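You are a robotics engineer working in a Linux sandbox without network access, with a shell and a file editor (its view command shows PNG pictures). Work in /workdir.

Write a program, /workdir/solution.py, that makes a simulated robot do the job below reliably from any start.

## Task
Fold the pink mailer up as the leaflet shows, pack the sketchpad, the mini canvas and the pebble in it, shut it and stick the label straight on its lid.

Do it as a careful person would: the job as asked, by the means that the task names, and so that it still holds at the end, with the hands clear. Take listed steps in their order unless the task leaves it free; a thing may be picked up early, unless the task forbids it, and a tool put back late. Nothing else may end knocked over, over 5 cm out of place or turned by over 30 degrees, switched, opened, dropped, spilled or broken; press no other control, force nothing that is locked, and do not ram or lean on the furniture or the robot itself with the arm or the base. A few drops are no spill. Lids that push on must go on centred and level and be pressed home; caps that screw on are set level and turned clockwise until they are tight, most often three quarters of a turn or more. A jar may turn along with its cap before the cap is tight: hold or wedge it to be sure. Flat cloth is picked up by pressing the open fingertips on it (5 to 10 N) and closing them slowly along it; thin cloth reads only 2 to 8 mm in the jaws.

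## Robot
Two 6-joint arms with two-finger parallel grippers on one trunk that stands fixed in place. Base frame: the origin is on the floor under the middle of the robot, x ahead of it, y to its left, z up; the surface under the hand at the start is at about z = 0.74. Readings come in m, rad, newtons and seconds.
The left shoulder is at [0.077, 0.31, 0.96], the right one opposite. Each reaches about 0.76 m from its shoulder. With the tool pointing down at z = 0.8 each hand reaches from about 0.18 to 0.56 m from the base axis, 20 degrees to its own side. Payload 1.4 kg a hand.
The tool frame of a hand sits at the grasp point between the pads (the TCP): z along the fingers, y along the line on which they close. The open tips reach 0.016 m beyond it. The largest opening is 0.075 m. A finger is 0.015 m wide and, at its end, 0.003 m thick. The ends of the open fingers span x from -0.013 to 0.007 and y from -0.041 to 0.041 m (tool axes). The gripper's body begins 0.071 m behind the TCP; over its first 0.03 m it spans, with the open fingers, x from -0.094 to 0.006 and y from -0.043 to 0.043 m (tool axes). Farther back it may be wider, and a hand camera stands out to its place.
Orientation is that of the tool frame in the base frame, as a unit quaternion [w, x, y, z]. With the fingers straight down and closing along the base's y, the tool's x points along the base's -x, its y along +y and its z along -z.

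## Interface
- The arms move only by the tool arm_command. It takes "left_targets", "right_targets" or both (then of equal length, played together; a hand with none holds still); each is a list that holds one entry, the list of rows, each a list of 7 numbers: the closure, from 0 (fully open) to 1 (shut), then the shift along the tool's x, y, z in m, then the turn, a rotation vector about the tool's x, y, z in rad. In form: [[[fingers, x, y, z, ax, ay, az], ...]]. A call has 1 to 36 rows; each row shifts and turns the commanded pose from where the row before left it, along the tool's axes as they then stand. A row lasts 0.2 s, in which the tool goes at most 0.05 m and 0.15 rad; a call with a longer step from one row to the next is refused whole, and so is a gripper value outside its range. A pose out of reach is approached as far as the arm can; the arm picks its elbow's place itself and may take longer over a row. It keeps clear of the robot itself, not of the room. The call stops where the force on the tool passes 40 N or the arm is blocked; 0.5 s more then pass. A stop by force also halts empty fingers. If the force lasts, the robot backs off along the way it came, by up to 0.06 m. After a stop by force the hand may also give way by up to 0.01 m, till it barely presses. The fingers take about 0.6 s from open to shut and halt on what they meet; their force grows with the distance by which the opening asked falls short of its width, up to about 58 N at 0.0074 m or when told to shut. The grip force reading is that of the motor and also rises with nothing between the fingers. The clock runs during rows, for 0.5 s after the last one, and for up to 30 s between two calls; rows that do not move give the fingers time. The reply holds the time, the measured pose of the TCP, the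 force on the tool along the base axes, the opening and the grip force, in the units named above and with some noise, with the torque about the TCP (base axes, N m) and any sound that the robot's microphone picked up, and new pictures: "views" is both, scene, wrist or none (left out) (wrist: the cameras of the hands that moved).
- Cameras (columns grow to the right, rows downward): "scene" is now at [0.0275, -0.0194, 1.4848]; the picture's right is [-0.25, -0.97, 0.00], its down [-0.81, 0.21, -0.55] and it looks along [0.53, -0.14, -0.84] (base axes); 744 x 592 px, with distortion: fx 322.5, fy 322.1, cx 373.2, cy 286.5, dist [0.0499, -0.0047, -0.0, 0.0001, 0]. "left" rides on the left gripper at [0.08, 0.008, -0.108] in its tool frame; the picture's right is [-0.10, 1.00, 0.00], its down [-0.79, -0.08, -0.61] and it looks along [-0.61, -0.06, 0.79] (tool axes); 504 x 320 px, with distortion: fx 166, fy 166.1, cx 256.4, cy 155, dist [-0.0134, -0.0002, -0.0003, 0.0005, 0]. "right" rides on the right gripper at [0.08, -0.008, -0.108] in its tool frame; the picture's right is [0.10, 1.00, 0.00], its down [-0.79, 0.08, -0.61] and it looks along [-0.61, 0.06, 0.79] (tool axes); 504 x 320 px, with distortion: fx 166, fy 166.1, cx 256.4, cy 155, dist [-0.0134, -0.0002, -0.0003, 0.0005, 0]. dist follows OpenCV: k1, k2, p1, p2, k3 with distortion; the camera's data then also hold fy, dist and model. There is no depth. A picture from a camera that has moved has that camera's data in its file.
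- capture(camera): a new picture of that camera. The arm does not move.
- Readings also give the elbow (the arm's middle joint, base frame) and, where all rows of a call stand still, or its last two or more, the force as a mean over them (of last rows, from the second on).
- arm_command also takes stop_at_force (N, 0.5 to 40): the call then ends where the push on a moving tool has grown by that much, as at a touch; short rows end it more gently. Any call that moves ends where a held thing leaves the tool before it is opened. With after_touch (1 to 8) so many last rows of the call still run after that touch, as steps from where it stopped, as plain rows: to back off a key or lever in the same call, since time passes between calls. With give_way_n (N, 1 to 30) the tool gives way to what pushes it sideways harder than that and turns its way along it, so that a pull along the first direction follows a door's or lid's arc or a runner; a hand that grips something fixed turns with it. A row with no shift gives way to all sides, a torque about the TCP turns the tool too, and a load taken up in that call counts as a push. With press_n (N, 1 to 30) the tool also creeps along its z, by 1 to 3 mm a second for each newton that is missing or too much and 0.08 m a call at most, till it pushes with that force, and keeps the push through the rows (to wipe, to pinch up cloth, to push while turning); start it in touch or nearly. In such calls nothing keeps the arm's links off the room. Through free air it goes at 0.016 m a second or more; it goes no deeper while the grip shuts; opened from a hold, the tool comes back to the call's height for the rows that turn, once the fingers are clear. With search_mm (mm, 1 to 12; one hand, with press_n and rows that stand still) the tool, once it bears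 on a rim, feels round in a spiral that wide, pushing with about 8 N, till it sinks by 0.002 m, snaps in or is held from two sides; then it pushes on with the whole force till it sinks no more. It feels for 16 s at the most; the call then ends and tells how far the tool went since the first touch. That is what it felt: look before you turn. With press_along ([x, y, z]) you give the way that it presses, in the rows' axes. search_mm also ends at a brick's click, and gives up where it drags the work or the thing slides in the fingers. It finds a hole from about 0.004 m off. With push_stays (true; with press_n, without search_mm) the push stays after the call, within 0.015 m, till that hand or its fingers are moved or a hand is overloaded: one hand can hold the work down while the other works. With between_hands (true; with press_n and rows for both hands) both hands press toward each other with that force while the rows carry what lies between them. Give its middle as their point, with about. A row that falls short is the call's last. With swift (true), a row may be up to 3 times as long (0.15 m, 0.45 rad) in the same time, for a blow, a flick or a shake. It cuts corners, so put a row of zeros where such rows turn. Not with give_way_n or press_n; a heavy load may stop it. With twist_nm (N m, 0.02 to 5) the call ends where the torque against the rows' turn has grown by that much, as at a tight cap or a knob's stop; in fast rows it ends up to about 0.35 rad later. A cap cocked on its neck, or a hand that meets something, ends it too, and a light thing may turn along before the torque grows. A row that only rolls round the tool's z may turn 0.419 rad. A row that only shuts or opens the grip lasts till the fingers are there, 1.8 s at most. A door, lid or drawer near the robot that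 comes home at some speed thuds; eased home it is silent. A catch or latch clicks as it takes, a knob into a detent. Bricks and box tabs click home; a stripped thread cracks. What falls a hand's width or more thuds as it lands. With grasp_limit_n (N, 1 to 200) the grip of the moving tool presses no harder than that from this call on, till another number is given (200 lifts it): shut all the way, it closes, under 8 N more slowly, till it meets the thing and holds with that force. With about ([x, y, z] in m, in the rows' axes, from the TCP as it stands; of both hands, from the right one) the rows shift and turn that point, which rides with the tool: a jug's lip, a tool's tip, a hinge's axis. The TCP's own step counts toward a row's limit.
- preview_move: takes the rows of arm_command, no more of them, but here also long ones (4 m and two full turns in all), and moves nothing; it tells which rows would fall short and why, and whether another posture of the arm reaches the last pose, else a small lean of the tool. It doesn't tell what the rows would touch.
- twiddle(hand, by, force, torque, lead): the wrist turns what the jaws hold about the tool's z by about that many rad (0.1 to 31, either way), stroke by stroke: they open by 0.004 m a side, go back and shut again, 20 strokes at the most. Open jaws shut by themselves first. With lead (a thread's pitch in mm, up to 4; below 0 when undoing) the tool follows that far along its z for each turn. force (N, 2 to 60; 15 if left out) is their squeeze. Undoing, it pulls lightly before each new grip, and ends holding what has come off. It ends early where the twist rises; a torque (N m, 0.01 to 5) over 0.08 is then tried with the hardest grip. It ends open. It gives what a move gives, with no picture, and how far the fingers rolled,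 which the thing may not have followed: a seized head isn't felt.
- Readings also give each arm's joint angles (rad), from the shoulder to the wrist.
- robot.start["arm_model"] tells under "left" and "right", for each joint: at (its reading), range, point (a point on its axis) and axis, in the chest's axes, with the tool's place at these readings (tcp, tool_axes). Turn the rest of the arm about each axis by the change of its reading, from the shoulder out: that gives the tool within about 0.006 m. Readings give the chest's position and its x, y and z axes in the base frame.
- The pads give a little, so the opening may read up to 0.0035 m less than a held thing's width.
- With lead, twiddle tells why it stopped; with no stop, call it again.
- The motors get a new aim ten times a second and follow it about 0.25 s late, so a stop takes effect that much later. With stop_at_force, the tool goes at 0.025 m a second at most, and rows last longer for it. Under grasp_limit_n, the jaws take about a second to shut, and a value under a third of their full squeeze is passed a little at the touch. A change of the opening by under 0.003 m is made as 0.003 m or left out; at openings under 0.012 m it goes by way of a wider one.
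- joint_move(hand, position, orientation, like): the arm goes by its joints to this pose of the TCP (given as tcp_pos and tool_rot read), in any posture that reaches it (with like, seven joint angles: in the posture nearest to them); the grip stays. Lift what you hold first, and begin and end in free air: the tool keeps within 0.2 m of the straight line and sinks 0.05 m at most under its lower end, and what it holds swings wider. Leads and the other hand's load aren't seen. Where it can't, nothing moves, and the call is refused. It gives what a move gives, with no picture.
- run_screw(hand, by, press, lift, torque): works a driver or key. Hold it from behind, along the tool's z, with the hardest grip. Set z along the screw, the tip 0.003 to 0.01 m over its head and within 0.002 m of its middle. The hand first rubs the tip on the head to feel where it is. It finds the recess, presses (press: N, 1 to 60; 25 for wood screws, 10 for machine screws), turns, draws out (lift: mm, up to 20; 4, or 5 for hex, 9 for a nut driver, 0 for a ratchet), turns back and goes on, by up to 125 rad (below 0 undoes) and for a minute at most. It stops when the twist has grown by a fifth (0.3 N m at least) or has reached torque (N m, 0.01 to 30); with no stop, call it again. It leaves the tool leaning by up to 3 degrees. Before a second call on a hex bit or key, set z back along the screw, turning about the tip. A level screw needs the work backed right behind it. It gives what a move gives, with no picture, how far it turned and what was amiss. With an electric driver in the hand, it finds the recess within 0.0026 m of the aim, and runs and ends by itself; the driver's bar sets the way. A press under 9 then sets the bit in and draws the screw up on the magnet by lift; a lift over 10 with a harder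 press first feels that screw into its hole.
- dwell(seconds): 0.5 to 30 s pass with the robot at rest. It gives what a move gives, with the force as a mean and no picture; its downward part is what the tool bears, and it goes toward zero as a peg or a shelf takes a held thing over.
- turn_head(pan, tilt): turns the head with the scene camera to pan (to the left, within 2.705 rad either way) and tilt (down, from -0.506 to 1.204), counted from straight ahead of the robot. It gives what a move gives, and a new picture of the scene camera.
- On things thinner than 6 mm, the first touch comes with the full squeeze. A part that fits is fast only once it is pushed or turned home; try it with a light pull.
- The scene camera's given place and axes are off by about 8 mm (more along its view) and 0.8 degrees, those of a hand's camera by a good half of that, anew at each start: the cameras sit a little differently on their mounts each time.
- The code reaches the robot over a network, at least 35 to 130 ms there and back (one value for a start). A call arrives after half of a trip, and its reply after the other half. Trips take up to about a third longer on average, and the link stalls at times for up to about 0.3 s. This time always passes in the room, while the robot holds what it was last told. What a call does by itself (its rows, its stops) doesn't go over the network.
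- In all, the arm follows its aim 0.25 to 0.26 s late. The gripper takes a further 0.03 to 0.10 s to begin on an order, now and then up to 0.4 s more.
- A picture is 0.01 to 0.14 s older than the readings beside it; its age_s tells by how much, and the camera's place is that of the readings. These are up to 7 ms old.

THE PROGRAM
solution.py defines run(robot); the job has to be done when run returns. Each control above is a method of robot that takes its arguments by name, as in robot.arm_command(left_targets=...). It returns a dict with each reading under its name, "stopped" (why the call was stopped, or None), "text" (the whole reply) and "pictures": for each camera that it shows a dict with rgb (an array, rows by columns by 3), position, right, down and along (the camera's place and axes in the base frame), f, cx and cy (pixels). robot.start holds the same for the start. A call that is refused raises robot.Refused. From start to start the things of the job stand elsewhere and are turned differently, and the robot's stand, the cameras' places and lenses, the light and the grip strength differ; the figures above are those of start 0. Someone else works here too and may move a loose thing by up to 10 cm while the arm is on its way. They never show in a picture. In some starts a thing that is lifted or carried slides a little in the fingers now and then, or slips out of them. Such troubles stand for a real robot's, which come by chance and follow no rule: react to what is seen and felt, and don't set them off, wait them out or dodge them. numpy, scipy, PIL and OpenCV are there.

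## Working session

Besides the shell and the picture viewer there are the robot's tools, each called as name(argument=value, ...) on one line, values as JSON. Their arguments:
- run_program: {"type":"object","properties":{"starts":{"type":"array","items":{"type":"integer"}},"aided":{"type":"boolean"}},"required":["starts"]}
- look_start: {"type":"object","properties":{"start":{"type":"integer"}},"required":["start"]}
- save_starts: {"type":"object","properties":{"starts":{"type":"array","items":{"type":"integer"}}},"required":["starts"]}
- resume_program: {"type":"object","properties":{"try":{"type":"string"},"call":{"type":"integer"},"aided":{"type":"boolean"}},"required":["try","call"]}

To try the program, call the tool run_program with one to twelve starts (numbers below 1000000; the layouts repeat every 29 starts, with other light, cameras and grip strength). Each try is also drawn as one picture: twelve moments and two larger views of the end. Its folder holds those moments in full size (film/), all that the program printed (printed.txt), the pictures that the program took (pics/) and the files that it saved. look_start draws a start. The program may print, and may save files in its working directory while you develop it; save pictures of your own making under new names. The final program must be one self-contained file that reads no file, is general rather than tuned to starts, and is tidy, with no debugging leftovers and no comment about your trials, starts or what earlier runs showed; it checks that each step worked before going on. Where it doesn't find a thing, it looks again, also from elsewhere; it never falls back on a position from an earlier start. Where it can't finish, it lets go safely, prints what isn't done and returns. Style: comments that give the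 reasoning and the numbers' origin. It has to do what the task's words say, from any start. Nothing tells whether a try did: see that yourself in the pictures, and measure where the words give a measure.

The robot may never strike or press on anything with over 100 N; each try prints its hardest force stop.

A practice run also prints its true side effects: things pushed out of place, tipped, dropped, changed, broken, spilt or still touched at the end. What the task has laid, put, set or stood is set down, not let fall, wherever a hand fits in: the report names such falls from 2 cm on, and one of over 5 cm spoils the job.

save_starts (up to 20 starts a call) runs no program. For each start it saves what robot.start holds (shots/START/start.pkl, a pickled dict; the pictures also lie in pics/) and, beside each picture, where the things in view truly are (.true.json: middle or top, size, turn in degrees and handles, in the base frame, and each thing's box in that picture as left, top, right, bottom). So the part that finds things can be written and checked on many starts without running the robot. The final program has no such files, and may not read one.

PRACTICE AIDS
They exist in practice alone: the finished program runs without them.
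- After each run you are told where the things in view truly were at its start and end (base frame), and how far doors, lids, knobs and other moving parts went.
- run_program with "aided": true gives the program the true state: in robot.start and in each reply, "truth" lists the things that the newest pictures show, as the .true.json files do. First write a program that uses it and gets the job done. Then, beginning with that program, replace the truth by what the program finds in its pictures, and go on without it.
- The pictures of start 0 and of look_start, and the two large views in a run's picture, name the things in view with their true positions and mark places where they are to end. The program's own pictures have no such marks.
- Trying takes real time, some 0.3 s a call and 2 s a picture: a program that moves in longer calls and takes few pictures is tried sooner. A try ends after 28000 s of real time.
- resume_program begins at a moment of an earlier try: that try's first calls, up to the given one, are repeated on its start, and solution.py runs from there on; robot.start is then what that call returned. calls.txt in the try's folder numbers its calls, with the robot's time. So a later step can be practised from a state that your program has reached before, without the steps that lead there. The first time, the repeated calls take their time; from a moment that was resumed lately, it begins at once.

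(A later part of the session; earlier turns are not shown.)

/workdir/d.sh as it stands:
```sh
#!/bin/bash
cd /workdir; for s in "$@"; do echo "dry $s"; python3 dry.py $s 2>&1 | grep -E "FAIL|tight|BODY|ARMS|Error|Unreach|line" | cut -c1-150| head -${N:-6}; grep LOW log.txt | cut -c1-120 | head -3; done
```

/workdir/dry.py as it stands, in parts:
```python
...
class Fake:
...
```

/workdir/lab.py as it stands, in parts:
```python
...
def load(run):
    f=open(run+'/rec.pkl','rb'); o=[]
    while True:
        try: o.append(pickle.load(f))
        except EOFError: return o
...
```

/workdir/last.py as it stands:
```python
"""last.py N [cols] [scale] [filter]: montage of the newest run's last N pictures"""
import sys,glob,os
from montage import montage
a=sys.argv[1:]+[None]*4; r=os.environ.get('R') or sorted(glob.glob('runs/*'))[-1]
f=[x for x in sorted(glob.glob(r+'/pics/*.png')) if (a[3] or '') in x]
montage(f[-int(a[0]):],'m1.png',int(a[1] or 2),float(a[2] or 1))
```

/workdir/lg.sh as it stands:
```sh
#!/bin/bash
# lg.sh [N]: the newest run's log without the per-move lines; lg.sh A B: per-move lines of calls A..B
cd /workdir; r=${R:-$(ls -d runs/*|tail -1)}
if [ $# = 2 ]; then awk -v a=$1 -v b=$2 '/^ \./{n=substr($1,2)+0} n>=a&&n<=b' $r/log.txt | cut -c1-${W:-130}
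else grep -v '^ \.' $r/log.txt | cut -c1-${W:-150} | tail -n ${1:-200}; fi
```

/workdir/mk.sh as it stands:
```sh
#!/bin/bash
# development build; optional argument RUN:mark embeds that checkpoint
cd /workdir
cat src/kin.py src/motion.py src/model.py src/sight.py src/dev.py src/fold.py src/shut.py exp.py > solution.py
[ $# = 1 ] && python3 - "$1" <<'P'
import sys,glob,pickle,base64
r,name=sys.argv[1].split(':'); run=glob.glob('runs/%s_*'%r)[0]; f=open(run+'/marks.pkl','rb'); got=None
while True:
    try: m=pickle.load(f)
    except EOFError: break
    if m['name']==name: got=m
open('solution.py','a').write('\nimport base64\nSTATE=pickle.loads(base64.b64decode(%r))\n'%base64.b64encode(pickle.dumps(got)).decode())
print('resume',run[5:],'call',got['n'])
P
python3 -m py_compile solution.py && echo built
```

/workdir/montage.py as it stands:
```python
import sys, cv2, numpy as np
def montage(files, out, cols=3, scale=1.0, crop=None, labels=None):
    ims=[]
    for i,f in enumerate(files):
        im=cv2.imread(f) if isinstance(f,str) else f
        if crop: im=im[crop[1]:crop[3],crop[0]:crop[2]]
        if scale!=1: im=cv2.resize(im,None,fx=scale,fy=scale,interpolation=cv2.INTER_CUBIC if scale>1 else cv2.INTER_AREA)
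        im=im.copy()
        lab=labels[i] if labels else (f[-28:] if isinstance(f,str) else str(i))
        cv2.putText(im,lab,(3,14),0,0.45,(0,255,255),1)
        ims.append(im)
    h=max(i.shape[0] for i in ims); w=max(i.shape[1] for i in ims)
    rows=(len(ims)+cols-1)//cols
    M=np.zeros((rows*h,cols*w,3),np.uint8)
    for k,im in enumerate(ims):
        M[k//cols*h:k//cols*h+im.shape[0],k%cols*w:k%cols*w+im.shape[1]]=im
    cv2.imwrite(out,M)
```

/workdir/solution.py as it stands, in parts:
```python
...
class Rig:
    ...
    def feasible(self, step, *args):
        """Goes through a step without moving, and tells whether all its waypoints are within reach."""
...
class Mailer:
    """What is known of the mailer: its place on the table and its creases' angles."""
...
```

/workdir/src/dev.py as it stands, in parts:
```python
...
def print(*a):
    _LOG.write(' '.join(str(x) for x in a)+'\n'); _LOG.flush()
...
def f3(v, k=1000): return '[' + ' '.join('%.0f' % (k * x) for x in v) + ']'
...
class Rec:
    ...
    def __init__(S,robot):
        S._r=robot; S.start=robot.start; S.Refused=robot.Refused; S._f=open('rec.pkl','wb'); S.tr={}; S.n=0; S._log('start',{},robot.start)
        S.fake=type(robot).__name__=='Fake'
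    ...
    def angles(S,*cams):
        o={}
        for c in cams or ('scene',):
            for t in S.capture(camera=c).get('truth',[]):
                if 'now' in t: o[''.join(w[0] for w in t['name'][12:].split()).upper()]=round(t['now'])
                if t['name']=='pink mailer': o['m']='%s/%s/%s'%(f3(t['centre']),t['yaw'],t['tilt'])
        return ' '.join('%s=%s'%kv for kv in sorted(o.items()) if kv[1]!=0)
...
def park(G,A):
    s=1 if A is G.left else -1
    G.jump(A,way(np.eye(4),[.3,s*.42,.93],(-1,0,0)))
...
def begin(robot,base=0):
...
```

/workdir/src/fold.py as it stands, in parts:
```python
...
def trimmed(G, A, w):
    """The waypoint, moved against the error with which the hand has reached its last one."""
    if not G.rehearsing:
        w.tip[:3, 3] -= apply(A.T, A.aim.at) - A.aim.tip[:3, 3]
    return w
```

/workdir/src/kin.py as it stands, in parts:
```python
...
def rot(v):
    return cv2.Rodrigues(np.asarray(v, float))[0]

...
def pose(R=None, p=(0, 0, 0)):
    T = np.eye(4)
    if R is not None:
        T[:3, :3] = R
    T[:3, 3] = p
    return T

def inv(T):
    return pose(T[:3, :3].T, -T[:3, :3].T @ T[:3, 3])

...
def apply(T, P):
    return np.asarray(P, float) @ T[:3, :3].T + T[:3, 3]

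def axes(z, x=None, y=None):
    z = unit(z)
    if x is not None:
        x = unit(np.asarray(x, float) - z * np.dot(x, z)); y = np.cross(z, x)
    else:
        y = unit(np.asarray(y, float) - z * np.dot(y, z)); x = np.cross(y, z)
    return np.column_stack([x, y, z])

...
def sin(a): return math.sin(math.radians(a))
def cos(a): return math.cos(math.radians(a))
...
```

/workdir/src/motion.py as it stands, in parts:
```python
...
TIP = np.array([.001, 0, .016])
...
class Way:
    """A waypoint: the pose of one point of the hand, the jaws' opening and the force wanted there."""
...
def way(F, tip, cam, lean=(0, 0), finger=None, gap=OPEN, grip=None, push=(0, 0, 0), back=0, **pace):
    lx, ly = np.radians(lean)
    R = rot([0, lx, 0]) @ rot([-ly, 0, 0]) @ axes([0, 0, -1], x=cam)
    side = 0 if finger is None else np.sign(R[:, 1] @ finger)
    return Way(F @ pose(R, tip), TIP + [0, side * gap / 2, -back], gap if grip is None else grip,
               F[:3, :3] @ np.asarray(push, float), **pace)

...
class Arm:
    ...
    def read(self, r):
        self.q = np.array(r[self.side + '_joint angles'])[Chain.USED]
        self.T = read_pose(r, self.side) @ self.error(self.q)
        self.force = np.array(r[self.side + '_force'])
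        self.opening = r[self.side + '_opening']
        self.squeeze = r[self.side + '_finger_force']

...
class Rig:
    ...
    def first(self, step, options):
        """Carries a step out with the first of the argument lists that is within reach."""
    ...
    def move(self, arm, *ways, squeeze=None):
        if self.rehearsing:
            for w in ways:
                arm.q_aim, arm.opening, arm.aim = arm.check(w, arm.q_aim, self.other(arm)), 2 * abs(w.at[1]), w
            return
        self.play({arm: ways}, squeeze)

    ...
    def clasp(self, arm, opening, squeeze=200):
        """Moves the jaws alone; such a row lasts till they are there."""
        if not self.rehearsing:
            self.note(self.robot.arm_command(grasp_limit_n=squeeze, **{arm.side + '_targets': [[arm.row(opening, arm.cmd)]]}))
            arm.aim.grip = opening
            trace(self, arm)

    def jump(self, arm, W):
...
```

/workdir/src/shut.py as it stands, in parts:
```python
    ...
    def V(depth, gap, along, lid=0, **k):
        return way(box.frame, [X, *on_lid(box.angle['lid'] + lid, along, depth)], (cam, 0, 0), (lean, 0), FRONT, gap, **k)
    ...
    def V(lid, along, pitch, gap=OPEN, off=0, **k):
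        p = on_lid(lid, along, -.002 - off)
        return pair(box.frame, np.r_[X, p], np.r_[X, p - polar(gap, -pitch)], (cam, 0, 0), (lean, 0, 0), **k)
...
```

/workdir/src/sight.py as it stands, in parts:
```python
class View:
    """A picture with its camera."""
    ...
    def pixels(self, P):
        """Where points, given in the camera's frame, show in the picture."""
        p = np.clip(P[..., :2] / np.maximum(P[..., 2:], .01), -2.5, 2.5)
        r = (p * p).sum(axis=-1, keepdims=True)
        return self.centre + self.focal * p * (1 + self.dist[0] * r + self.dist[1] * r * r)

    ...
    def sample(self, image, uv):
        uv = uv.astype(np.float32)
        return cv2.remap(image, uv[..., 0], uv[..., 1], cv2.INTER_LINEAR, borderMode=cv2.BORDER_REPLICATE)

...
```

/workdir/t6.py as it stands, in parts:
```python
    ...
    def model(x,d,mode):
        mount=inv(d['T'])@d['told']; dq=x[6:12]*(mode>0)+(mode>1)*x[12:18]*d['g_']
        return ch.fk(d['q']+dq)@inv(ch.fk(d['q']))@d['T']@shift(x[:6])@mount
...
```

View /workdir/m1.png

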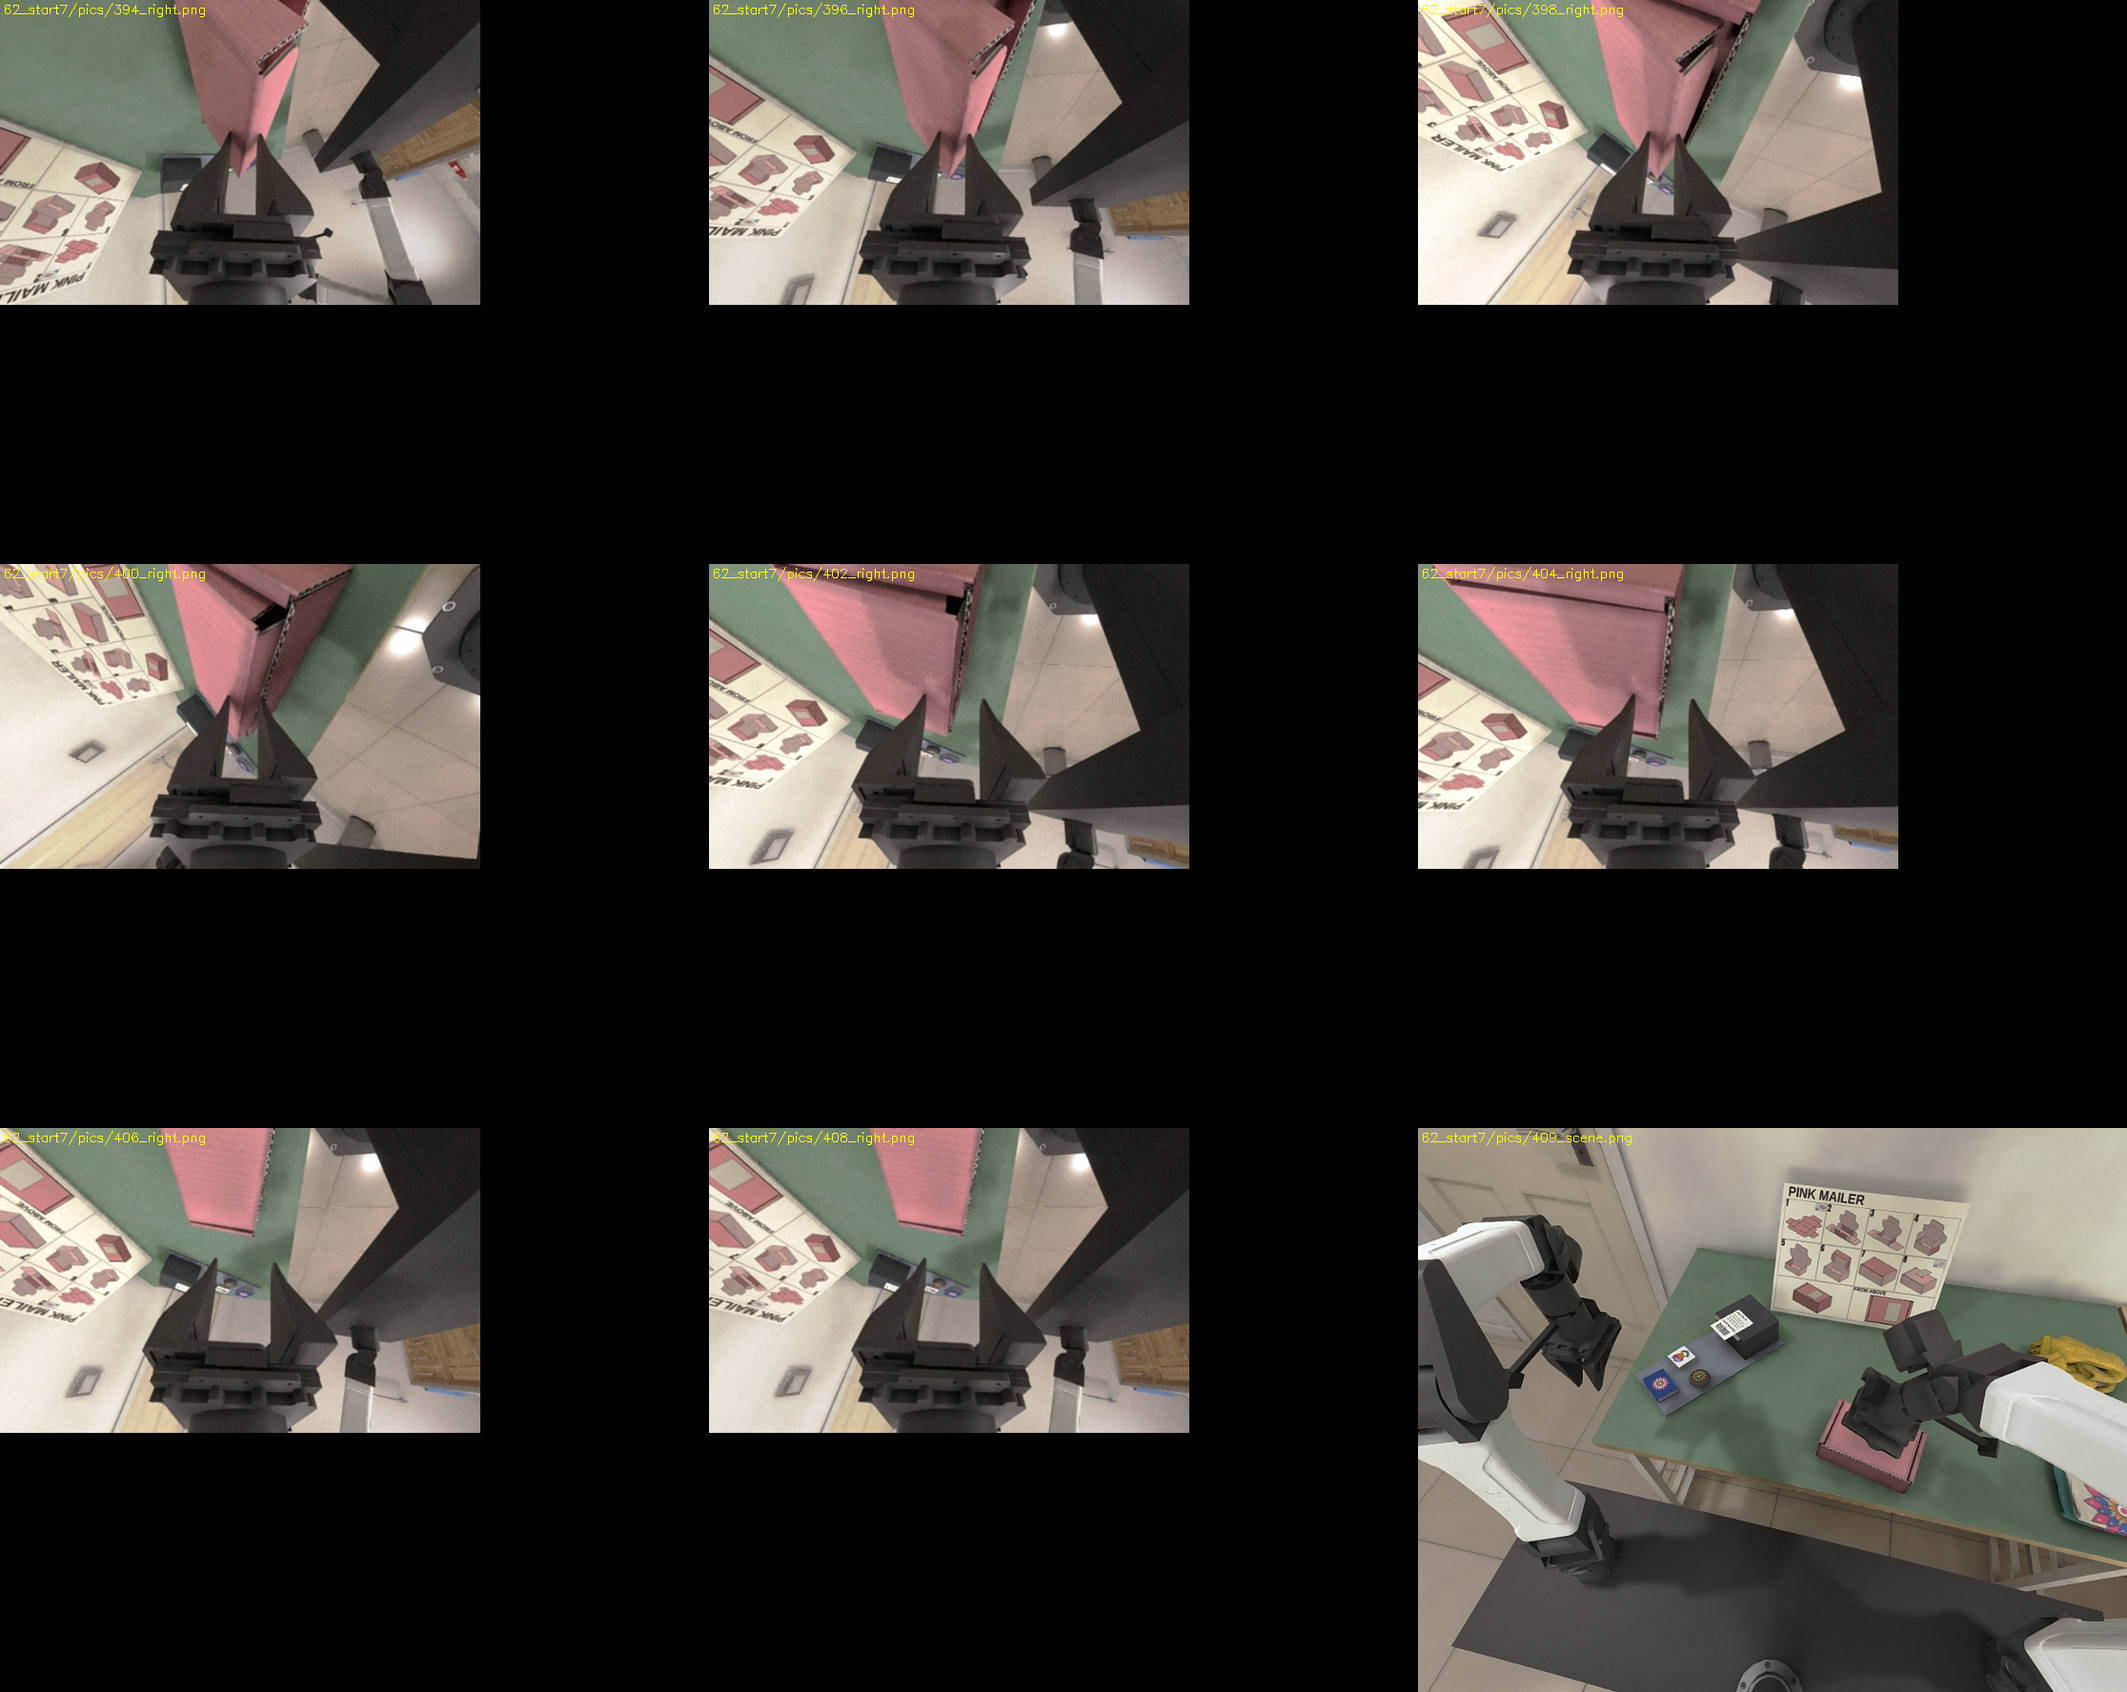

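```bash
cd /workdir
python3 - <<'P'
import json,glob
for i in (7,):
    for c in ('scene','left'):
        for t in json.load(open(f'shots/{i}/pics/000_{c}.true.json'))['things']:
            if not t['name'].startswith('pink mailer '): print(c,t)
P
ls shots/7/pics; grep -o '"[a-z_]*":' shots/7/pics/000_scene.true.json | sort | uniq -c
```

```text
scene {'name': 'pink mailer', 'centre': [0.429, -0.146, 0.741], 'size': [0.186, 0.118, 0.003], 'yaw': -77.0, 'tilt': 0, 'foot_top_z': [0.74, 0.743], 'box': [450, 303, 541, 354]}
scene {'name': 'sketchpad', 'centre': [0.447, 0.382, 0.754], 'size': [0.052, 0.073, 0.016], 'yaw': -40.0, 'tilt': 0, 'foot_top_z': [0.746, 0.762], 'box': [236, 252, 274, 289]}
scene {'name': 'mini canvas', 'centre': [0.537, 0.363, 0.754], 'size': [0.05, 0.05, 0.016], 'yaw': -124.0, 'tilt': 0, 'foot_top_z': [0.746, 0.762], 'box': [262, 228, 293, 255]}
scene {'name': 'pebble', 'centre': [0.487, 0.3, 0.755], 'size': [0.052, 0.052, 0.018], 'yaw': 52.0, 'tilt': 0, 'foot_top_z': [0.746, 0.764], 'box': [285, 253, 307, 273]}
scene {'name': 'label', 'centre': [0.614, 0.251, 0.821], 'size': [0.06, 0.085, 0.0], 'yaw': -128.0, 'tilt': 0, 'foot_top_z': [0.82, 0.822], 'box': [306, 191, 352, 222]}
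left {'name': 'pink mailer', 'centre': [0.429, -0.146, 0.741], 'size': [0.186, 0.118, 0.003], 'yaw': -77.0, 'tilt': 0, 'foot_top_z': [0.74, 0.743], 'box': [7, 153, 87, 195]}
left {'name': 'sketchpad', 'centre': [0.447, 0.382, 0.754], 'size': [0.052, 0.073, 0.016], 'yaw': -40.0, 'tilt': 0, 'foot_top_z': [0.746, 0.762], 'box': [212, 165, 238, 191]}
left {'name': 'mini canvas', 'centre': [0.537, 0.363, 0.754], 'size': [0.05, 0.05, 0.016], 'yaw': -124.0, 'tilt': 0, 'foot_top_z': [0.746, 0.762], 'box': [212, 190, 232, 209]}
left {'name': 'pebble', 'centre': [0.487, 0.3, 0.755], 'size': [0.052, 0.052, 0.018], 'yaw': 52.0, 'tilt': 0, 'foot_top_z': [0.746, 0.764]}
left {'name': 'label', 'centre': [0.614, 0.251, 0.821], 'size': [0.06, 0.085, 0.0], 'yaw': -128.0, 'tilt': 0, 'foot_top_z': [0.82, 0.822]}
000_left.json
000_left.png
000_left.true.json
000_right.json
000_right.png
000_right.true.json
000_scene.json
000_scene.png
000_scene.true.json
     10 "axis":
     14 "box":
     15 "centre":
      5 "foot_top_z":
      5 "handles":
     10 "moves":
     16 "name":
     10 "now":
     10 "pivot":
     10 "shut_open":
      6 "size":
      1 "things":
      5 "tilt":
      1 "time_s":
      1 "top":
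      6 "yaw":
```

```bash
cd /workdir; cat > src/label.py <<'E'

def at_label(F, spot, heading, tilt, cam, gap=0, back=0, up=0, **k):
    """The waypoint with the jaws across the label's faces at spot; the fingers head so many degrees left of its long axis."""
    ahead = np.array([-sin(heading), cos(heading), 0])
    z = ahead * cos(tilt) - [0, 0, sin(tilt)]
    return Way(F @ pose(axes(z, x=cam * np.cross([0, 0, 1], ahead)), np.r_[spot, up] - back * ahead), TIP, gap, **k)

def pick_label(G, A, F, spot, heading, tilt, cam):
    W = lambda *a, **k: at_label(F, spot, heading, tilt, cam, *a, **k)
    G.jump(A, W(.03, .07, .06))
    G.move(A, W(.03, .04, .004, wait=1), squeeze=200)
    G.say('before', A.side)
    G.move(A, trimmed(G, A, W(.03, speed=.06)))
    G.say('at', A.side)
    G.clasp(A, 0, 15)
    G.say('grip', A.side, 'scene')
    pull = lambda y, z, **k: at_label(F @ pose(p=[0, y, z]), spot, heading, tilt, cam, **k)
    G.move(A, pull(-.015, .006, speed=.03))
    G.say('pull', A.side, 'scene')
    G.move(A, pull(-.07, .02, speed=.05))
    G.say('off', A.side, 'scene')
    G.move(A, pull(-.07, .08))
E
sed -i 's#src/shut.py exp.py#src/shut.py src/label.py exp.py#' mk.sh
python3 - <<'P'
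s=open('src/dev.py').read()
s=s.replace("""                if t['name']=='pink mailer': o""","""                if t['name']=='label' and getattr(S,'label',0): o['label']='%s/%s/%s/%s'%(f3(t['centre']),t['yaw'],t['tilt'],f3(t['foot_top_z']))
                if t['name']=='pink mailer': o""")
s=s.replace("S.tr={}; S.n=0;","S.tr={}; S.n=0; S.label=0;")
open('src/dev.py','w').write(s)
P
cat > exp.py <<'E'
@guarded
def run(robot):
    G=begin(robot); L,R=G.arms; G.quiet=True; G.robot.label=1
    park(G,R); G.say('start'); t=G.robot.tr['label']; F=pose(rot([0,0,math.radians(t['yaw'])]),t['centre'])
    G.jump(L,way(F,[0,-.06,.07],(0,-1,0),(0,-25))); G.say('above','left')
    G.first(pick_label,[(L,F,(-.02,-.03),-45,t,c) for t in (15,22) for c in (1,-1)])
    G.say('held','left','scene'); G.mark('held')
E
./mk.sh 062:end; timeout 200 ./d.sh 7; grep -v '^ \.' log.txt | grep -v ' m=' | cut -c1-200 | grep -v '^ *\['
```

```text
resume 062_start7 call 351
built
dry 7
  no [array([[-0.61566148,  0.78801075,  0.        ,  0.614     ],
  no [array([[-0.61566148,  0.78801075,  0.        ,  0.614     ],
  no [array([[-0.61566148,  0.78801075,  0.        ,  0.614     ],
  no [array([[-0.61566148,  0.78801075,  0.        ,  0.614     ],
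STOP pick_label: left hand: [0.593 0.37  0.887]
MARK end 355
real 0
```

```bash
cd /workdir; cat feas.py | head -30; cat > f10.py <<'E'
import sys; sys.argv=['x']
exec(open('dry.py').read().split("if __name__")[0])
g={}; exec(open('solution.py').read().split('\nimport base64')[0],g); globals().update({k:v for k,v in g.items() if k not in('print','BALLS')})
def rig(i):
    G=begin(Fake(i,False)); G.box=Mailer(.39,-.11,-103); park(G,G.right); return G
if __name__=='__main__':
  H=range(-135,136,15)
  print('   '+' '*22+''.join('%5d'%h for h in H))
  for i in range(20):
    G=rig(i); t=G.robot.tr['label']; F=pose(rot([0,0,math.radians(t['yaw'])]),t['centre']); row=''
    for h in H:
        s=''
        for c in (1,-1):
            def step(G):
                spot=(.02*np.clip(h/45,-1,1),-.03); W=lambda *a,**k: at_label(F,spot,h,15,c,*a,**k)
                G.jump(G.left,W(.03,.04,.02)); G.move(G.left,W(),at_label(F@pose(p=[0,-.05,.04]),spot,h,15,c))
            s+=('+-'[c<0]) if G.feasible(step) else '.'
        row+='%5s'%s
    print('%2d (%.2f %.2f) axis %4d'%(i,*t['centre'][:2],(t['yaw']+90+180)%360-180),row)
E
python3 f10.py
```

```text
import sys,os,itertools
from multiprocessing import Pool
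import dry
g={}; exec(open('solution.py').read(),g); globals().update({k:v for k,v in g.items() if k not in('print','__builtins__')})
def setup(p):
    robot=Rec(dry.Fake(7,False)); G=Rig(robot); L,R=G.arms; park(G,L); park(G,R); G.box=Mailer(*p)
    for s in (-1,1):
        G.box.angle.update({('front ear',s):78,('back ear',s):78,('outer',s):44,('inner',s):20})
    return G,L,R
def span(G,A,s,t):
    def one(G,w,pitch):
        Y,Z=on_wall(t,w,.036,.036)
        G.jump(A,way(G.box.frame,[s*.0905,Y,Z],FRONT,(0,pitch),gap=0,push=DOWNWARD(6)))
    a=[p for p in range(-60,61,5) if G.feasible(one,0,p)]; b=[p for p in range(-60,61,5) if G.feasible(one,90,p)]
    if not a or not b: return '-'
    return '%d..%d'%((min(a),max(b)) if t<0 else (max(a),min(b)))
def job(p):
    G,L,R=setup(p)
    return '%s front R %s L %s back R %s L %s'%(p,span(G,R,1,-1),span(G,L,-1,-1),span(G,R,1,1),span(G,L,-1,1))
if __name__=='__main__':
    with Pool(4) as P:
        for r in P.map(job,[(x,y,a) for x in (.37,.41) for y in (-.14,-.2) for a in (-70,-90,-110,-125)]): print(r)
                          -135 -120 -105  -90  -75  -60  -45  -30  -15    0   15   30   45   60   75   90  105  120  135
 0 (0.54 0.14) axis    5    ..   ..   ..   .-   .-   +-   .-   .-   ..   +.   +-   +.   ..   ..   ..   ..   ..   ..   ..
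 1 (0.52 0.17) axis   11    ..   ..   ..   .-   .-   +-   .-   ..   ..   +.   +.   +.   ..   ..   ..   ..   ..   ..   ..
 2 (0.50 0.09) axis  -17    ..   ..   ..   ..   .-   .-   +-   .-   ..   ..   ..   +.   +.   ..   ..   ..   ..   ..   ..
 3 (0.36 0.13) axis  173    +.   ..   ..   ..   ..   ..   ..   ..   ..   ..   ..   ..   ..   ..   ..   .-   .-   .-   ..
 4 (0.49 0.11) axis -149    ..   ..   ..   ..   ..   ..   ..   ..   ..   ..   ..   ..   ..   ..   .-   +-   +-   .-   ..
 5 (0.62 0.19) axis  -12    ..   ..   ..   ..   ..   .-   .-   +-   +-   +-   +-   +-   +.   +.   ..   ..   ..   ..   ..
 6 (0.50 0.16) axis -145    ..   ..   ..   ..   ..   ..   ..   ..   ..   ..   ..   ..   ..   ..   .-   .-   .-   .-   ..
 7 (0.61 0.25) axis  -38    ..   ..   ..   ..   ..   ..   ..   .-   .-   +-   +-   +-   +-   +-   +-   +.   ..   ..   ..
 8 (0.62 0.24) axis  -19    ..   ..   ..   ..   ..   ..   .-   .-   +-   +-   +-   +-   +-   +.   +.   ..   ..   ..   ..
 9 (0.60 0.12) axis  -11    ..   ..   ..   ..   ..   .-   +-   +-   +-   +-   +-   +-   +.   ..   ..   ..   ..   ..   ..
10 (0.56 0.11) axis  -98    ..   ..   ..   ..   ..   ..   ..   ..   ..   ..   .-   .-   +-   +-   +-   +-   +-   +-   +.
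11 (0.60 0.12) axis   -5    ..   ..   ..   ..   .-   .-   +-   +-   +-   +-   +-   +.   +.   ..   ..   ..   ..   ..   ..
12 (0.51 0.18) axis    7    ..   ..   ..   .-   .-   .-   .-   ..   ..   ..   +.   +.   +.   ..   ..   ..   ..   ..   ..
13 (0.62 0.03) axis   -5    ..   ..   ..   ..   .-   +-   +-   +-   +-   +-   +-   +.   ..   ..   ..   ..   ..   ..   ..
14 (0.61 0.15) axis   -7    ..   ..   ..   ..   ..   .-   +-   +-   +-   +-   +-   +-   +.   ..   ..   ..   ..   ..   ..
15 (0.45 0.15) axis   72    .-   ..   ..   ..   ..   ..   +.   +.   ..   ..   ..   ..   ..   ..   ..   ..   ..   ..   ..
16 (0.34 0.11) axis -161    ..   ..   ..   ..   ..   ..   ..   ..   ..   ..   ..   ..   ..   ..   .-   .-   ..   ..   ..
17 (0.55 0.09) axis   11    ..   ..   ..   .-   +-   +-   .-   .-   +.   +-   +.   +.   ..   ..   ..   ..   ..   ..   ..
18 (0.38 0.25) axis -149    ..   ..   ..   ..   ..   ..   ..   ..   ..   ..   ..   ..   ..   ..   .-   .-   .-   ..   ..
19 (0.55 0.08) axis   14    ..   ..   .-   .-   +-   +-   .-   ..   +.   +-   +.   ..   ..   ..   ..   ..   ..   ..   ..
```

```bash
cd /workdir; cat > exp.py <<'E'
@guarded
def run(robot):
    G=begin(robot); L,R=G.arms; G.quiet=True; G.robot.label=1
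    park(G,R); G.say('start'); t=G.robot.tr['label']; F=pose(rot([0,0,math.radians(t['yaw'])]),t['centre'])
    G.jump(L,way(F,[0,-.06,.05],(0,-1,0),(0,-25))); G.say('above','left'); G.jump(L,way(F,[0,-.08,.12],(0,-1,0),(0,-25)))
    G.first(lambda G,*a: pick_label(G,L,F,*a),[((.018,-.032),h,15,-1) for h in (75,65)])
    G.say('held','left','scene'); G.mark('held')
E
./mk.sh 062:end; timeout 200 ./d.sh 7; grep -v '^ \.' log.txt | grep -v ' m=' | cut -c1-200
```

```text
resume 062_start7 call 351
built
dry 7
  no [(0.018, -0.032), 75, 15, -1] left hand: [0.509 0.206 0.885]
<lambda> [(0.018, -0.032), 65, 15, -1]
MARK held 373
MARK end 373
real 0
```

resume_program(try="062_start7", call=351, aided=true)

```text
start 7: the program ran to its end; ended at 581 s after 23 calls; force stops 0; side effects: order label is still touched; picture: runs/063_start7/film.png
truly, at the start (base frame, m): pink mailer middle [0.429, -0.146, 0.741], turned -77.0 degrees; sketchpad middle [0.447, 0.382, 0.754], turned -40.0 degrees; pink mailer inside top [0.433, -0.145, 0.743], turned -77.0 degrees; mini canvas middle [0.537, 0.363, 0.754], turned -124.0 degrees; pebble middle [0.487, 0.3, 0.755], turned 52.0 degrees; label middle [0.614, 0.251, 0.821], turned -128.0 degrees; pink mailer left front ear middle [0.316, -0.053, 0.741], turned to -0.0 degrees (shut 90.0, open 0.0); pink mailer left wall top middle [0.394, 0.01, 0.741], turned to 0.0 degrees (shut 90.0, open 0.0); pink mailer left inner wall middle [0.386, 0.043, 0.741], turned to 0.0 degrees (shut 90.0, open 0.0); pink mailer left outer wall middle [0.401, -0.024, 0.741], turned to -0.0 degrees (shut 90.0, open 0.0); pink mailer front wall middle [0.341, -0.166, 0.741], turned to 0.0 degrees (shut 90.0, open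 0.0); pink mailer left back ear middle [0.49, -0.013, 0.741], turned to 0.0 degrees (shut 90.0, open 0.0); pink mailer back wall middle [0.518, -0.126, 0.741], turned to -0.0 degrees (shut 90.0, open 0.0); pink mailer right front ear middle [0.368, -0.279, 0.741], turned to -0.0 degrees (shut 90.0, open 0.0); pink mailer left lid wing middle [0.581, -0.003, 0.741], turned to 0.0 degrees (shut 90.0, open 0.0); pink mailer right outer wall middle [0.457, -0.268, 0.741], turned to -0.0 degrees (shut 90.0, open 0.0)
truly, at the end (base frame, m): sketchpad middle [0.446, 0.382, 0.754], turned -40.0 degrees; mini canvas middle [0.535, 0.363, 0.754], turned -124.0 degrees; pebble middle [0.486, 0.3, 0.755], turned 52.0 degrees; label middle [0.574, 0.283, 0.884], turned -122.0 degrees; small grey board middle [0.558, 0.294, 0.743], turned -128.0 degrees; label feeder middle [0.636, 0.227, 0.783], turned -128.0 degrees; folded white t-shirt middle [0.437, -0.57, 0.771], turned -89.0 degrees; pink mailer right wall top middle [0.373, -0.199, 0.804], turned to 91.8 degrees (shut 90.0, open 0.0); folded teal t-shirt middle [0.447, -0.565, 0.75], turned -91.0 degrees; pink mailer right outer wall middle [0.372, -0.202, 0.773], turned to 89.6 degrees (shut 90.0, open 0.0); pink mailer right inner wall middle [0.374, -0.195, 0.773], turned to 87.6 degrees (shut 90.0, open 0.0); pink mailer right lid wing middle [0.376, -0.191, 0.779], turned to 91.2 degrees (shut 90.0, open 0.0); pink mailer left wall top middle [0.414, -0.023, 0.805], turned to 86.6 degrees (shut 90.0, open 0.0); pink mailer left outer wall middle [0.414, -0.02, 0.773], turned to 89.6 degrees (shut 90.0, open 0.0); pink mailer left inner wall middle [0.413, -0.027, 0.774], turned to 92.7 degrees (shut 90.0, open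 0.0); pink mailer lid middle [0.394, -0.111, 0.802], turned to 91.2 degrees (shut 90.0, open 0.0)
truly, parts that move: pink mailer left front ear turns from 90 (shut) to 0 (open) degrees: -0 at the start, -0 to 89.5 on the way, 89.5 at the end; pink mailer left wall top turns from 90 (shut) to 0 (open) degrees: 0 at the start, 0 to 86.8 on the way, 86.6 at the end; pink mailer left inner wall turns from 90 (shut) to 0 (open) degrees: 0 at the start, 0 to 93.6 on the way, 92.7 at the end; pink mailer left outer wall turns from 90 (shut) to 0 (open) degrees: -0 at the start, -0 to 89.7 on the way, 89.6 at the end; pink mailer front wall turns from 90 (shut) to 0 (open) degrees: 0 at the start, 0 to 89.5 on the way, 89.2 at the end; pink mailer left back ear turns from 90 (shut) to 0 (open) degrees: 0 at the start, 0 to 0 on the way, 0 at the end; pink mailer back wall turns from 90 (shut) to 0 (open) degrees: -0 at the start, -0 to 91.2 on the way, 91.2 at the end; pink mailer right front ear turns from 90 (shut) to 0 (open) degrees: -0 at the start, -0 to -0 on the way, -0 at the end
```

```bash
cd /workdir; W=170 ./lg.sh 0 40; python3 last.py 9 3 1 left
```

```text
 .1 r [321 -22 190] e [-1 -1 -0] [0 0 0] F [-0 -1 0] g50.5/0  
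start L=91 RLW=91 TF=88 label=[614 251 821]/-128.0/0/[820 822] m=[393 -111 741]/-103.0/0
 .3 l [-429 82 136] e [-1 2 5] [1 0 0] F [2 -2 -0] g34.8/0  
above L=91 RLW=91 label=[614 251 821]/-128.0/0/[820 822] m=[393 -111 741]/-103.0/0
 .5 l [-436 61 193] e [0 -1 -8] [-1 0 0] F [-0 -0 -1] g34.8/0  
<lambda> [(0.018, -0.032), 65, 15, -1]
 .6 l [-355 45 137] e [-1 1 -4] [-1 0 -0] F [-0 1 -1] g34.8/0  
 .7 l [-375 68 86] e [-1 1 1] [0 -0 0] F [-1 -0 0] g29.8/0  
before LLW=89 label=[614 251 821]/-128.0/0/[820 822] m=[393 -111 741]/-103.0/0
 .9 l [-399 97 82] e [0 1 2] [0 -0 -0] F [0 -1 0] g29.8/0  
at RLW=91 label=[614 251 821]/-128.0/0/[820 822] m=[393 -111 741]/-103.0/0
 .11 l [-399 96 77] e [0 -0 -3] [-1 1 -0] F [1 -2 0] g6.7/41  
grip RLW=91 label=[614 251 821]/-128.0/0/[821 822] m=[393 -111 741]/-103.0/0
 .14 l [-400 90 79] e [6 6 -8] [-2 -0 -3] F [-1 11 -1] g4.2/15  
pull RLW=91 label=[613 251 821]/-128.0/0/[821 822] m=[393 -111 741]/-103.0/0
SLIP
 .18 l [-428 33 99] e [1 -1 -2] [-0 -0 0] F [-0 1 -0] g0.0/54  
off RLW=91 label=[576 283 832]/-123.0/14/[821 843] m=[393 -111 741]/-103.0/0
 .21 l [-429 33 159] e [0 -1 -2] [-0 0 -0] F [-0 0 0] g0.0/55  
held RLW=91 label=[574 283 884]/-122.0/22/[867 902] m=[393 -111 741]/-103.0/0
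MARK held 374
MARK end 374
real 77
```

```bash
cd /workdir; python3 - <<'P'
import cv2,glob,numpy as np
r='runs/063_start7/pics/'
L=sorted(glob.glob(r+'*left.png'))[-7:]; S=sorted(glob.glob(r+'*scene.png'))[-4:]
a=[cv2.imread(f) for f in [L[0],L[1],L[2],L[3],L[4],L[6]]]
b=[cv2.resize(cv2.imread(f)[140:300,210:399],(378,320),interpolation=cv2.INTER_CUBIC) for f in S]
cv2.imwrite('m1.png',np.vstack([np.hstack(a[:3]),np.hstack(a[3:]),np.hstack(b)]))
P
python3 - <<'P'
import pickle
f=open('/workdir/runs/063_start7/rec.pkl','rb')
for i in range(20):
    n,k,d=pickle.load(f)
    if i in (11,14,17,18): print(i,n,d['stopped'],[l for l in d['text'].split('\n') if not l.startswith(('right','chest','head'))][:9])
P
```

```text
11 arm_command None ['t: 574.7', 'left_tcp_pos: [0.5635, 0.2347, 0.8337]', 'left_tool_rot: [-0.522, 0.664, -0.417, 0.337]', 'left_force: [-2.0, -0.7, 0.2]', 'left_mean force: [-1.36, 0.2, 0.21]', 'left_moment: [0.34, -0.37, -0.16]', 'left_opening: 0.0067', 'left_finger_force: 41.4', 'left_joint angles: [0.271, 0.836, 0.0, 2.288, -1.253, 2.257, 1.777]']
14 arm_command None ['t: 576.6', 'left_tcp_pos: [0.5577, 0.2378, 0.8366]', 'left_tool_rot: [-0.509, 0.659, -0.432, 0.346]', 'left_force: [10.5, -1.7, -0.7]', 'left_moment: [0.1, -0.07, -0.07]', 'left_opening: 0.0042', 'left_finger_force: 15.3', 'left_joint angles: [0.246, 0.805, 0.0, 2.332, -1.262, 2.189, 1.766]', 'left_elbow: [0.264, 0.249, 1.143]']
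17 arm_command stopped in row 4 (left hand): the held thing left the tool; the commanded pose is now the measured one ['t: 578.1', 'left_tcp_pos: [0.5245, 0.2635, 0.8489]', 'left_tool_rot: [-0.514, 0.663, -0.422, 0.344]', 'left_force: [0.4, -0.3, 0.0]', 'left_moment: [-0.01, 0.02, -0.06]', 'left_opening: 0.0', 'left_finger_force: 54.7', 'left_joint angles: [0.204, 0.726, 0.0, 2.501, -1.368, 2.169, 1.761]', 'left_elbow: [0.251, 0.26, 1.1569]']
18 arm_command None ['t: 579.1', 'left_tcp_pos: [0.5094, 0.2798, 0.8564]', 'left_tool_rot: [-0.521, 0.666, -0.41, 0.341]', 'left_force: [0.9, -0.1, -0.5]', 'left_moment: [0.0, 0.0, 0.01]', 'left_opening: 0.0', 'left_finger_force: 54.2', 'left_joint angles: [0.171, 0.693, 0.0, 2.578, -1.426, 2.162, 1.756]', 'left_elbow: [0.2461, 0.268, 1.163]']
```

View /workdir/m1.png

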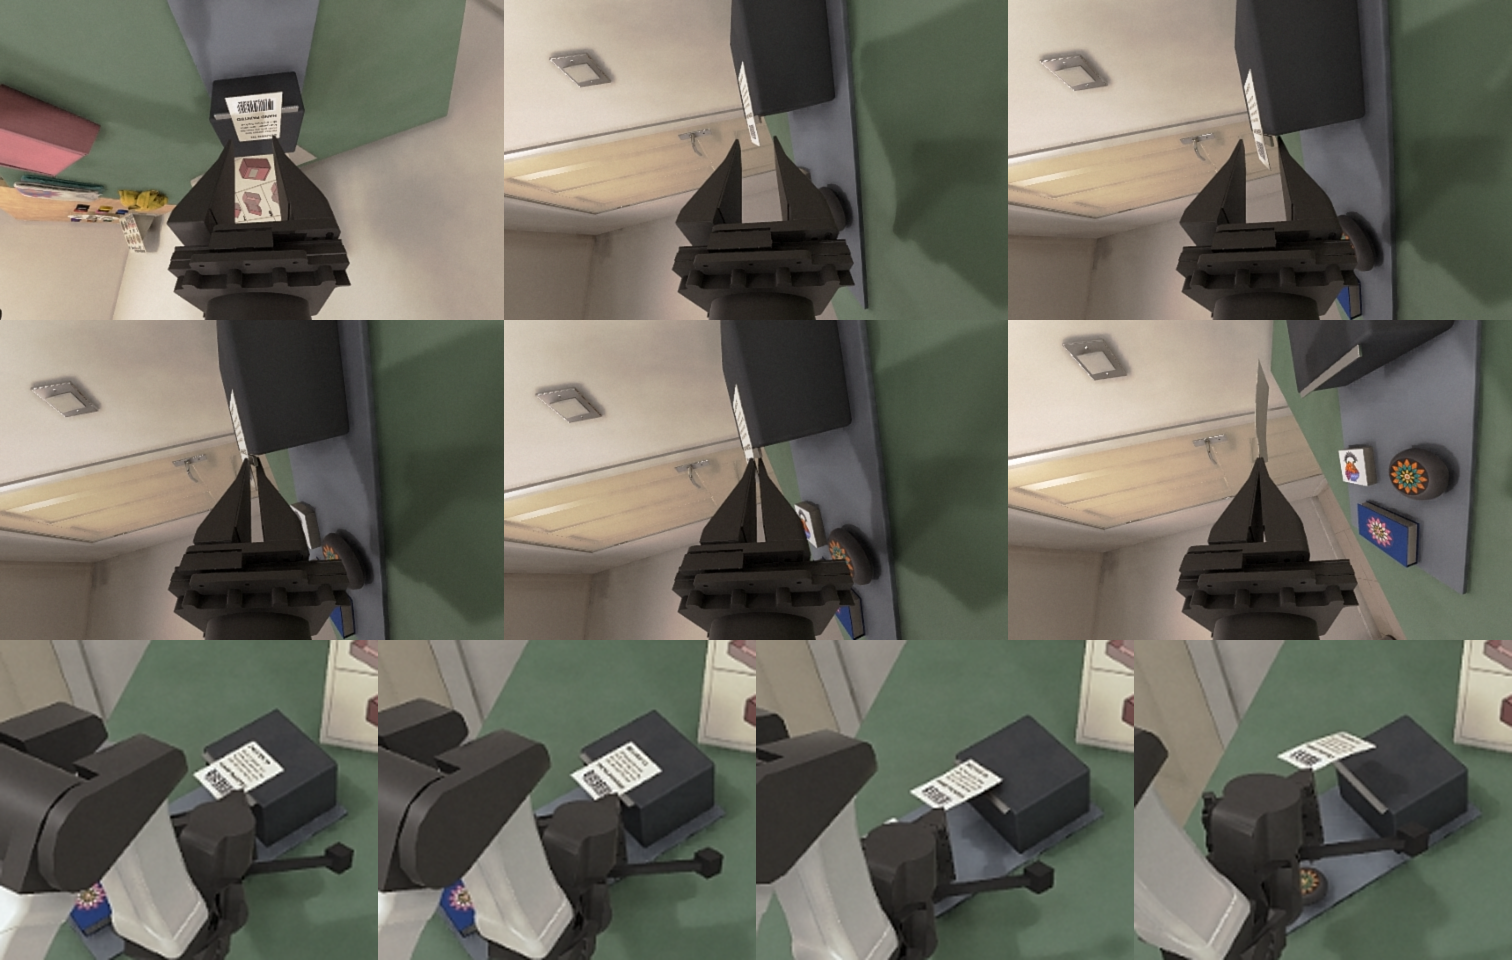

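```bash
cd /workdir; cat lab.py; python3 - <<'P'
import pickle,glob,json,cv2,numpy as np
exec(open('src/kin.py').read()); exec(open('src/model.py').read()); exec(open('src/sight.py').read())
f=open('runs/063_start7/rec.pkl','rb'); seen=set()
while True:
    try: n,k,d=pickle.load(f)
    except EOFError: break
    for t in d.get('truth') or []:
        if t['name'] not in seen and not t['name'].startswith('pink'): seen.add(t['name']); print(t)
r='runs/063_start7/pics/'; L=sorted(glob.glob(r+'*left.png'))[-7]; S=sorted(glob.glob(r+'*scene.png'))[-5]
out=[]
for p in (L,S):
    j=json.load(open(p[:-3]+'json')); j['rgb']=cv2.imread(p); V=View(j); F=pose(rot([0,0,math.radians(-128)]),[.614,.251,.821])
    g=np.mgrid[.12:-.06:-.0003,-.09:.09:.0003]; P=np.stack([g[1],g[0],0*g[0]],-1); im=V.sample(V.rgb,V.pixels(apply(inv(V.pose)@F,P))).astype(np.uint8)
    for y in range(-50,120,10): cv2.line(im,(0,int((120-y)/.3)),(15,int((120-y)/.3)),(0,0,255)); cv2.putText(im,str(y),(18,int((120-y)/.3)+4),0,.4,(0,0,255))
    out.append(im)
cv2.imwrite('m1.png',np.hstack(out))
P
```

```text
"""offline helpers: pictures of aided runs with their truth"""
import glob,json,pickle,re,sys,time
for f in ('kin','motion','model','sight'): exec(open(f'/workdir/src/{f}.py').read())
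from montage import montage
np.set_printoptions(precision=1,suppress=True,linewidth=150)
TRUE={'front wall':'front','back wall':'back','lid':'lid','tuck flap':'tuck'}
for w,s in(('left',-1),('right',1)):
    for a,b in {'front ear':'front ear','back ear':'back ear','outer wall':'outer','wall top':'top','inner wall':'inner','lid wing':'wing'}.items(): TRUE[w+' '+a]=(b,s)
def load(run):
    f=open(run+'/rec.pkl','rb'); o=[]
    while True:
        try: o.append(pickle.load(f))
        except EOFError: return o
def pic(fn):
    c=json.load(open(fn.replace('.png','.json'))); c['rgb']=cv2.imread(fn)[...,::-1].copy(); return c
def shots(run,ang=None):
    """yields (file, camera, reply, mailer truth, angles, which angles are fresh)"""
    files=sorted(glob.glob(run+'/pics/*.png')); ang=np.zeros(len(NAMES)) if ang is None else ang; m=None
    js=[json.load(open(f.replace('.png','.json'))) for f in files]; used=set()
    last={}
    for n,k,r in load(run):
        last.update(r); r=dict(last,truth=r.get('truth'),pictures=r['pictures'])
        fresh=np.zeros(len(NAMES),bool)
        for t in r.get('truth') or []:
            if t['name']=='pink mailer': m=t
            if 'now' in t and t['name'][12:] in TRUE: i=NAMES.index(TRUE[t['name'][12:]]); ang[i]=t['now']; fresh[i]=True
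        for c,p in r['pictures'].items():
            for f,j in zip(files,js):
                if f not in used and f.endswith(c+'.png') and np.allclose(j['position'],p['position'],atol=2e-4) and abs(j.get('age_s',0)-p.get('age_s',j.get('age_s',0)))<2e-3:
                    used.add(f); yield f,c,r,m,ang.copy(),fresh; break
def overlay(v,info,z=2):
    im=cv2.resize(v.rgb[...,::-1].astype(np.uint8),None,fx=z,fy=z,interpolation=cv2.INTER_CUBIC)
    if info is not None:
        for p,h in zip(info[1],info[2]): cv2.circle(im,tuple(np.round(((p+.5)*z-.5)*16).astype(int)),20,(0,255,255) if h else (255,0,0),-1,cv2.LINE_AA,4)
    return im
def mount(run,c):
    r=load(run)[0][2]; p=r['pictures'].get(c)
    if p is None: return mount(glob.glob('/workdir/runs/027_'+run.split('_')[-1])[0],c)
    return inv(read_pose(r,c))@pose(axes(p['along'],x=p['right']),p['position'])
{'name': 'sketchpad', 'centre': [0.447, 0.382, 0.754], 'size': [0.052, 0.073, 0.016], 'yaw': -40.0, 'tilt': 0, 'foot_top_z': [0.746, 0.762]}
{'name': 'mini canvas', 'centre': [0.537, 0.363, 0.754], 'size': [0.05, 0.05, 0.016], 'yaw': -124.0, 'tilt': 0, 'foot_top_z': [0.746, 0.762]}
{'name': 'pebble', 'centre': [0.487, 0.3, 0.755], 'size': [0.052, 0.052, 0.018], 'yaw': 52.0, 'tilt': 0, 'foot_top_z': [0.746, 0.764]}
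{'name': 'label', 'centre': [0.614, 0.251, 0.821], 'size': [0.06, 0.085, 0.0], 'yaw': -128.0, 'tilt': 0, 'foot_top_z': [0.82, 0.822]}
{'name': 'folded white t-shirt', 'centre': [0.437, -0.57, 0.771], 'size': [0.189, 0.229, 0.021], 'yaw': -89.0, 'tilt': 0, 'foot_top_z': [0.761, 0.782]}
{'name': 'folded teal t-shirt', 'centre': [0.447, -0.565, 0.75], 'size': [0.189, 0.229, 0.021], 'yaw': -91.0, 'tilt': 0, 'foot_top_z': [0.738, 0.762]}
{'name': 'small grey board', 'centre': [0.559, 0.294, 0.743], 'size': [0.15, 0.35, 0.006], 'yaw': -128.0, 'tilt': 0, 'foot_top_z': [0.74, 0.746]}
{'name': 'label feeder', 'centre': [0.646, 0.225, 0.783], 'size': [0.12, 0.118, 0.075], 'yaw': -128.0, 'tilt': 0, 'foot_top_z': [0.746, 0.821]}
```

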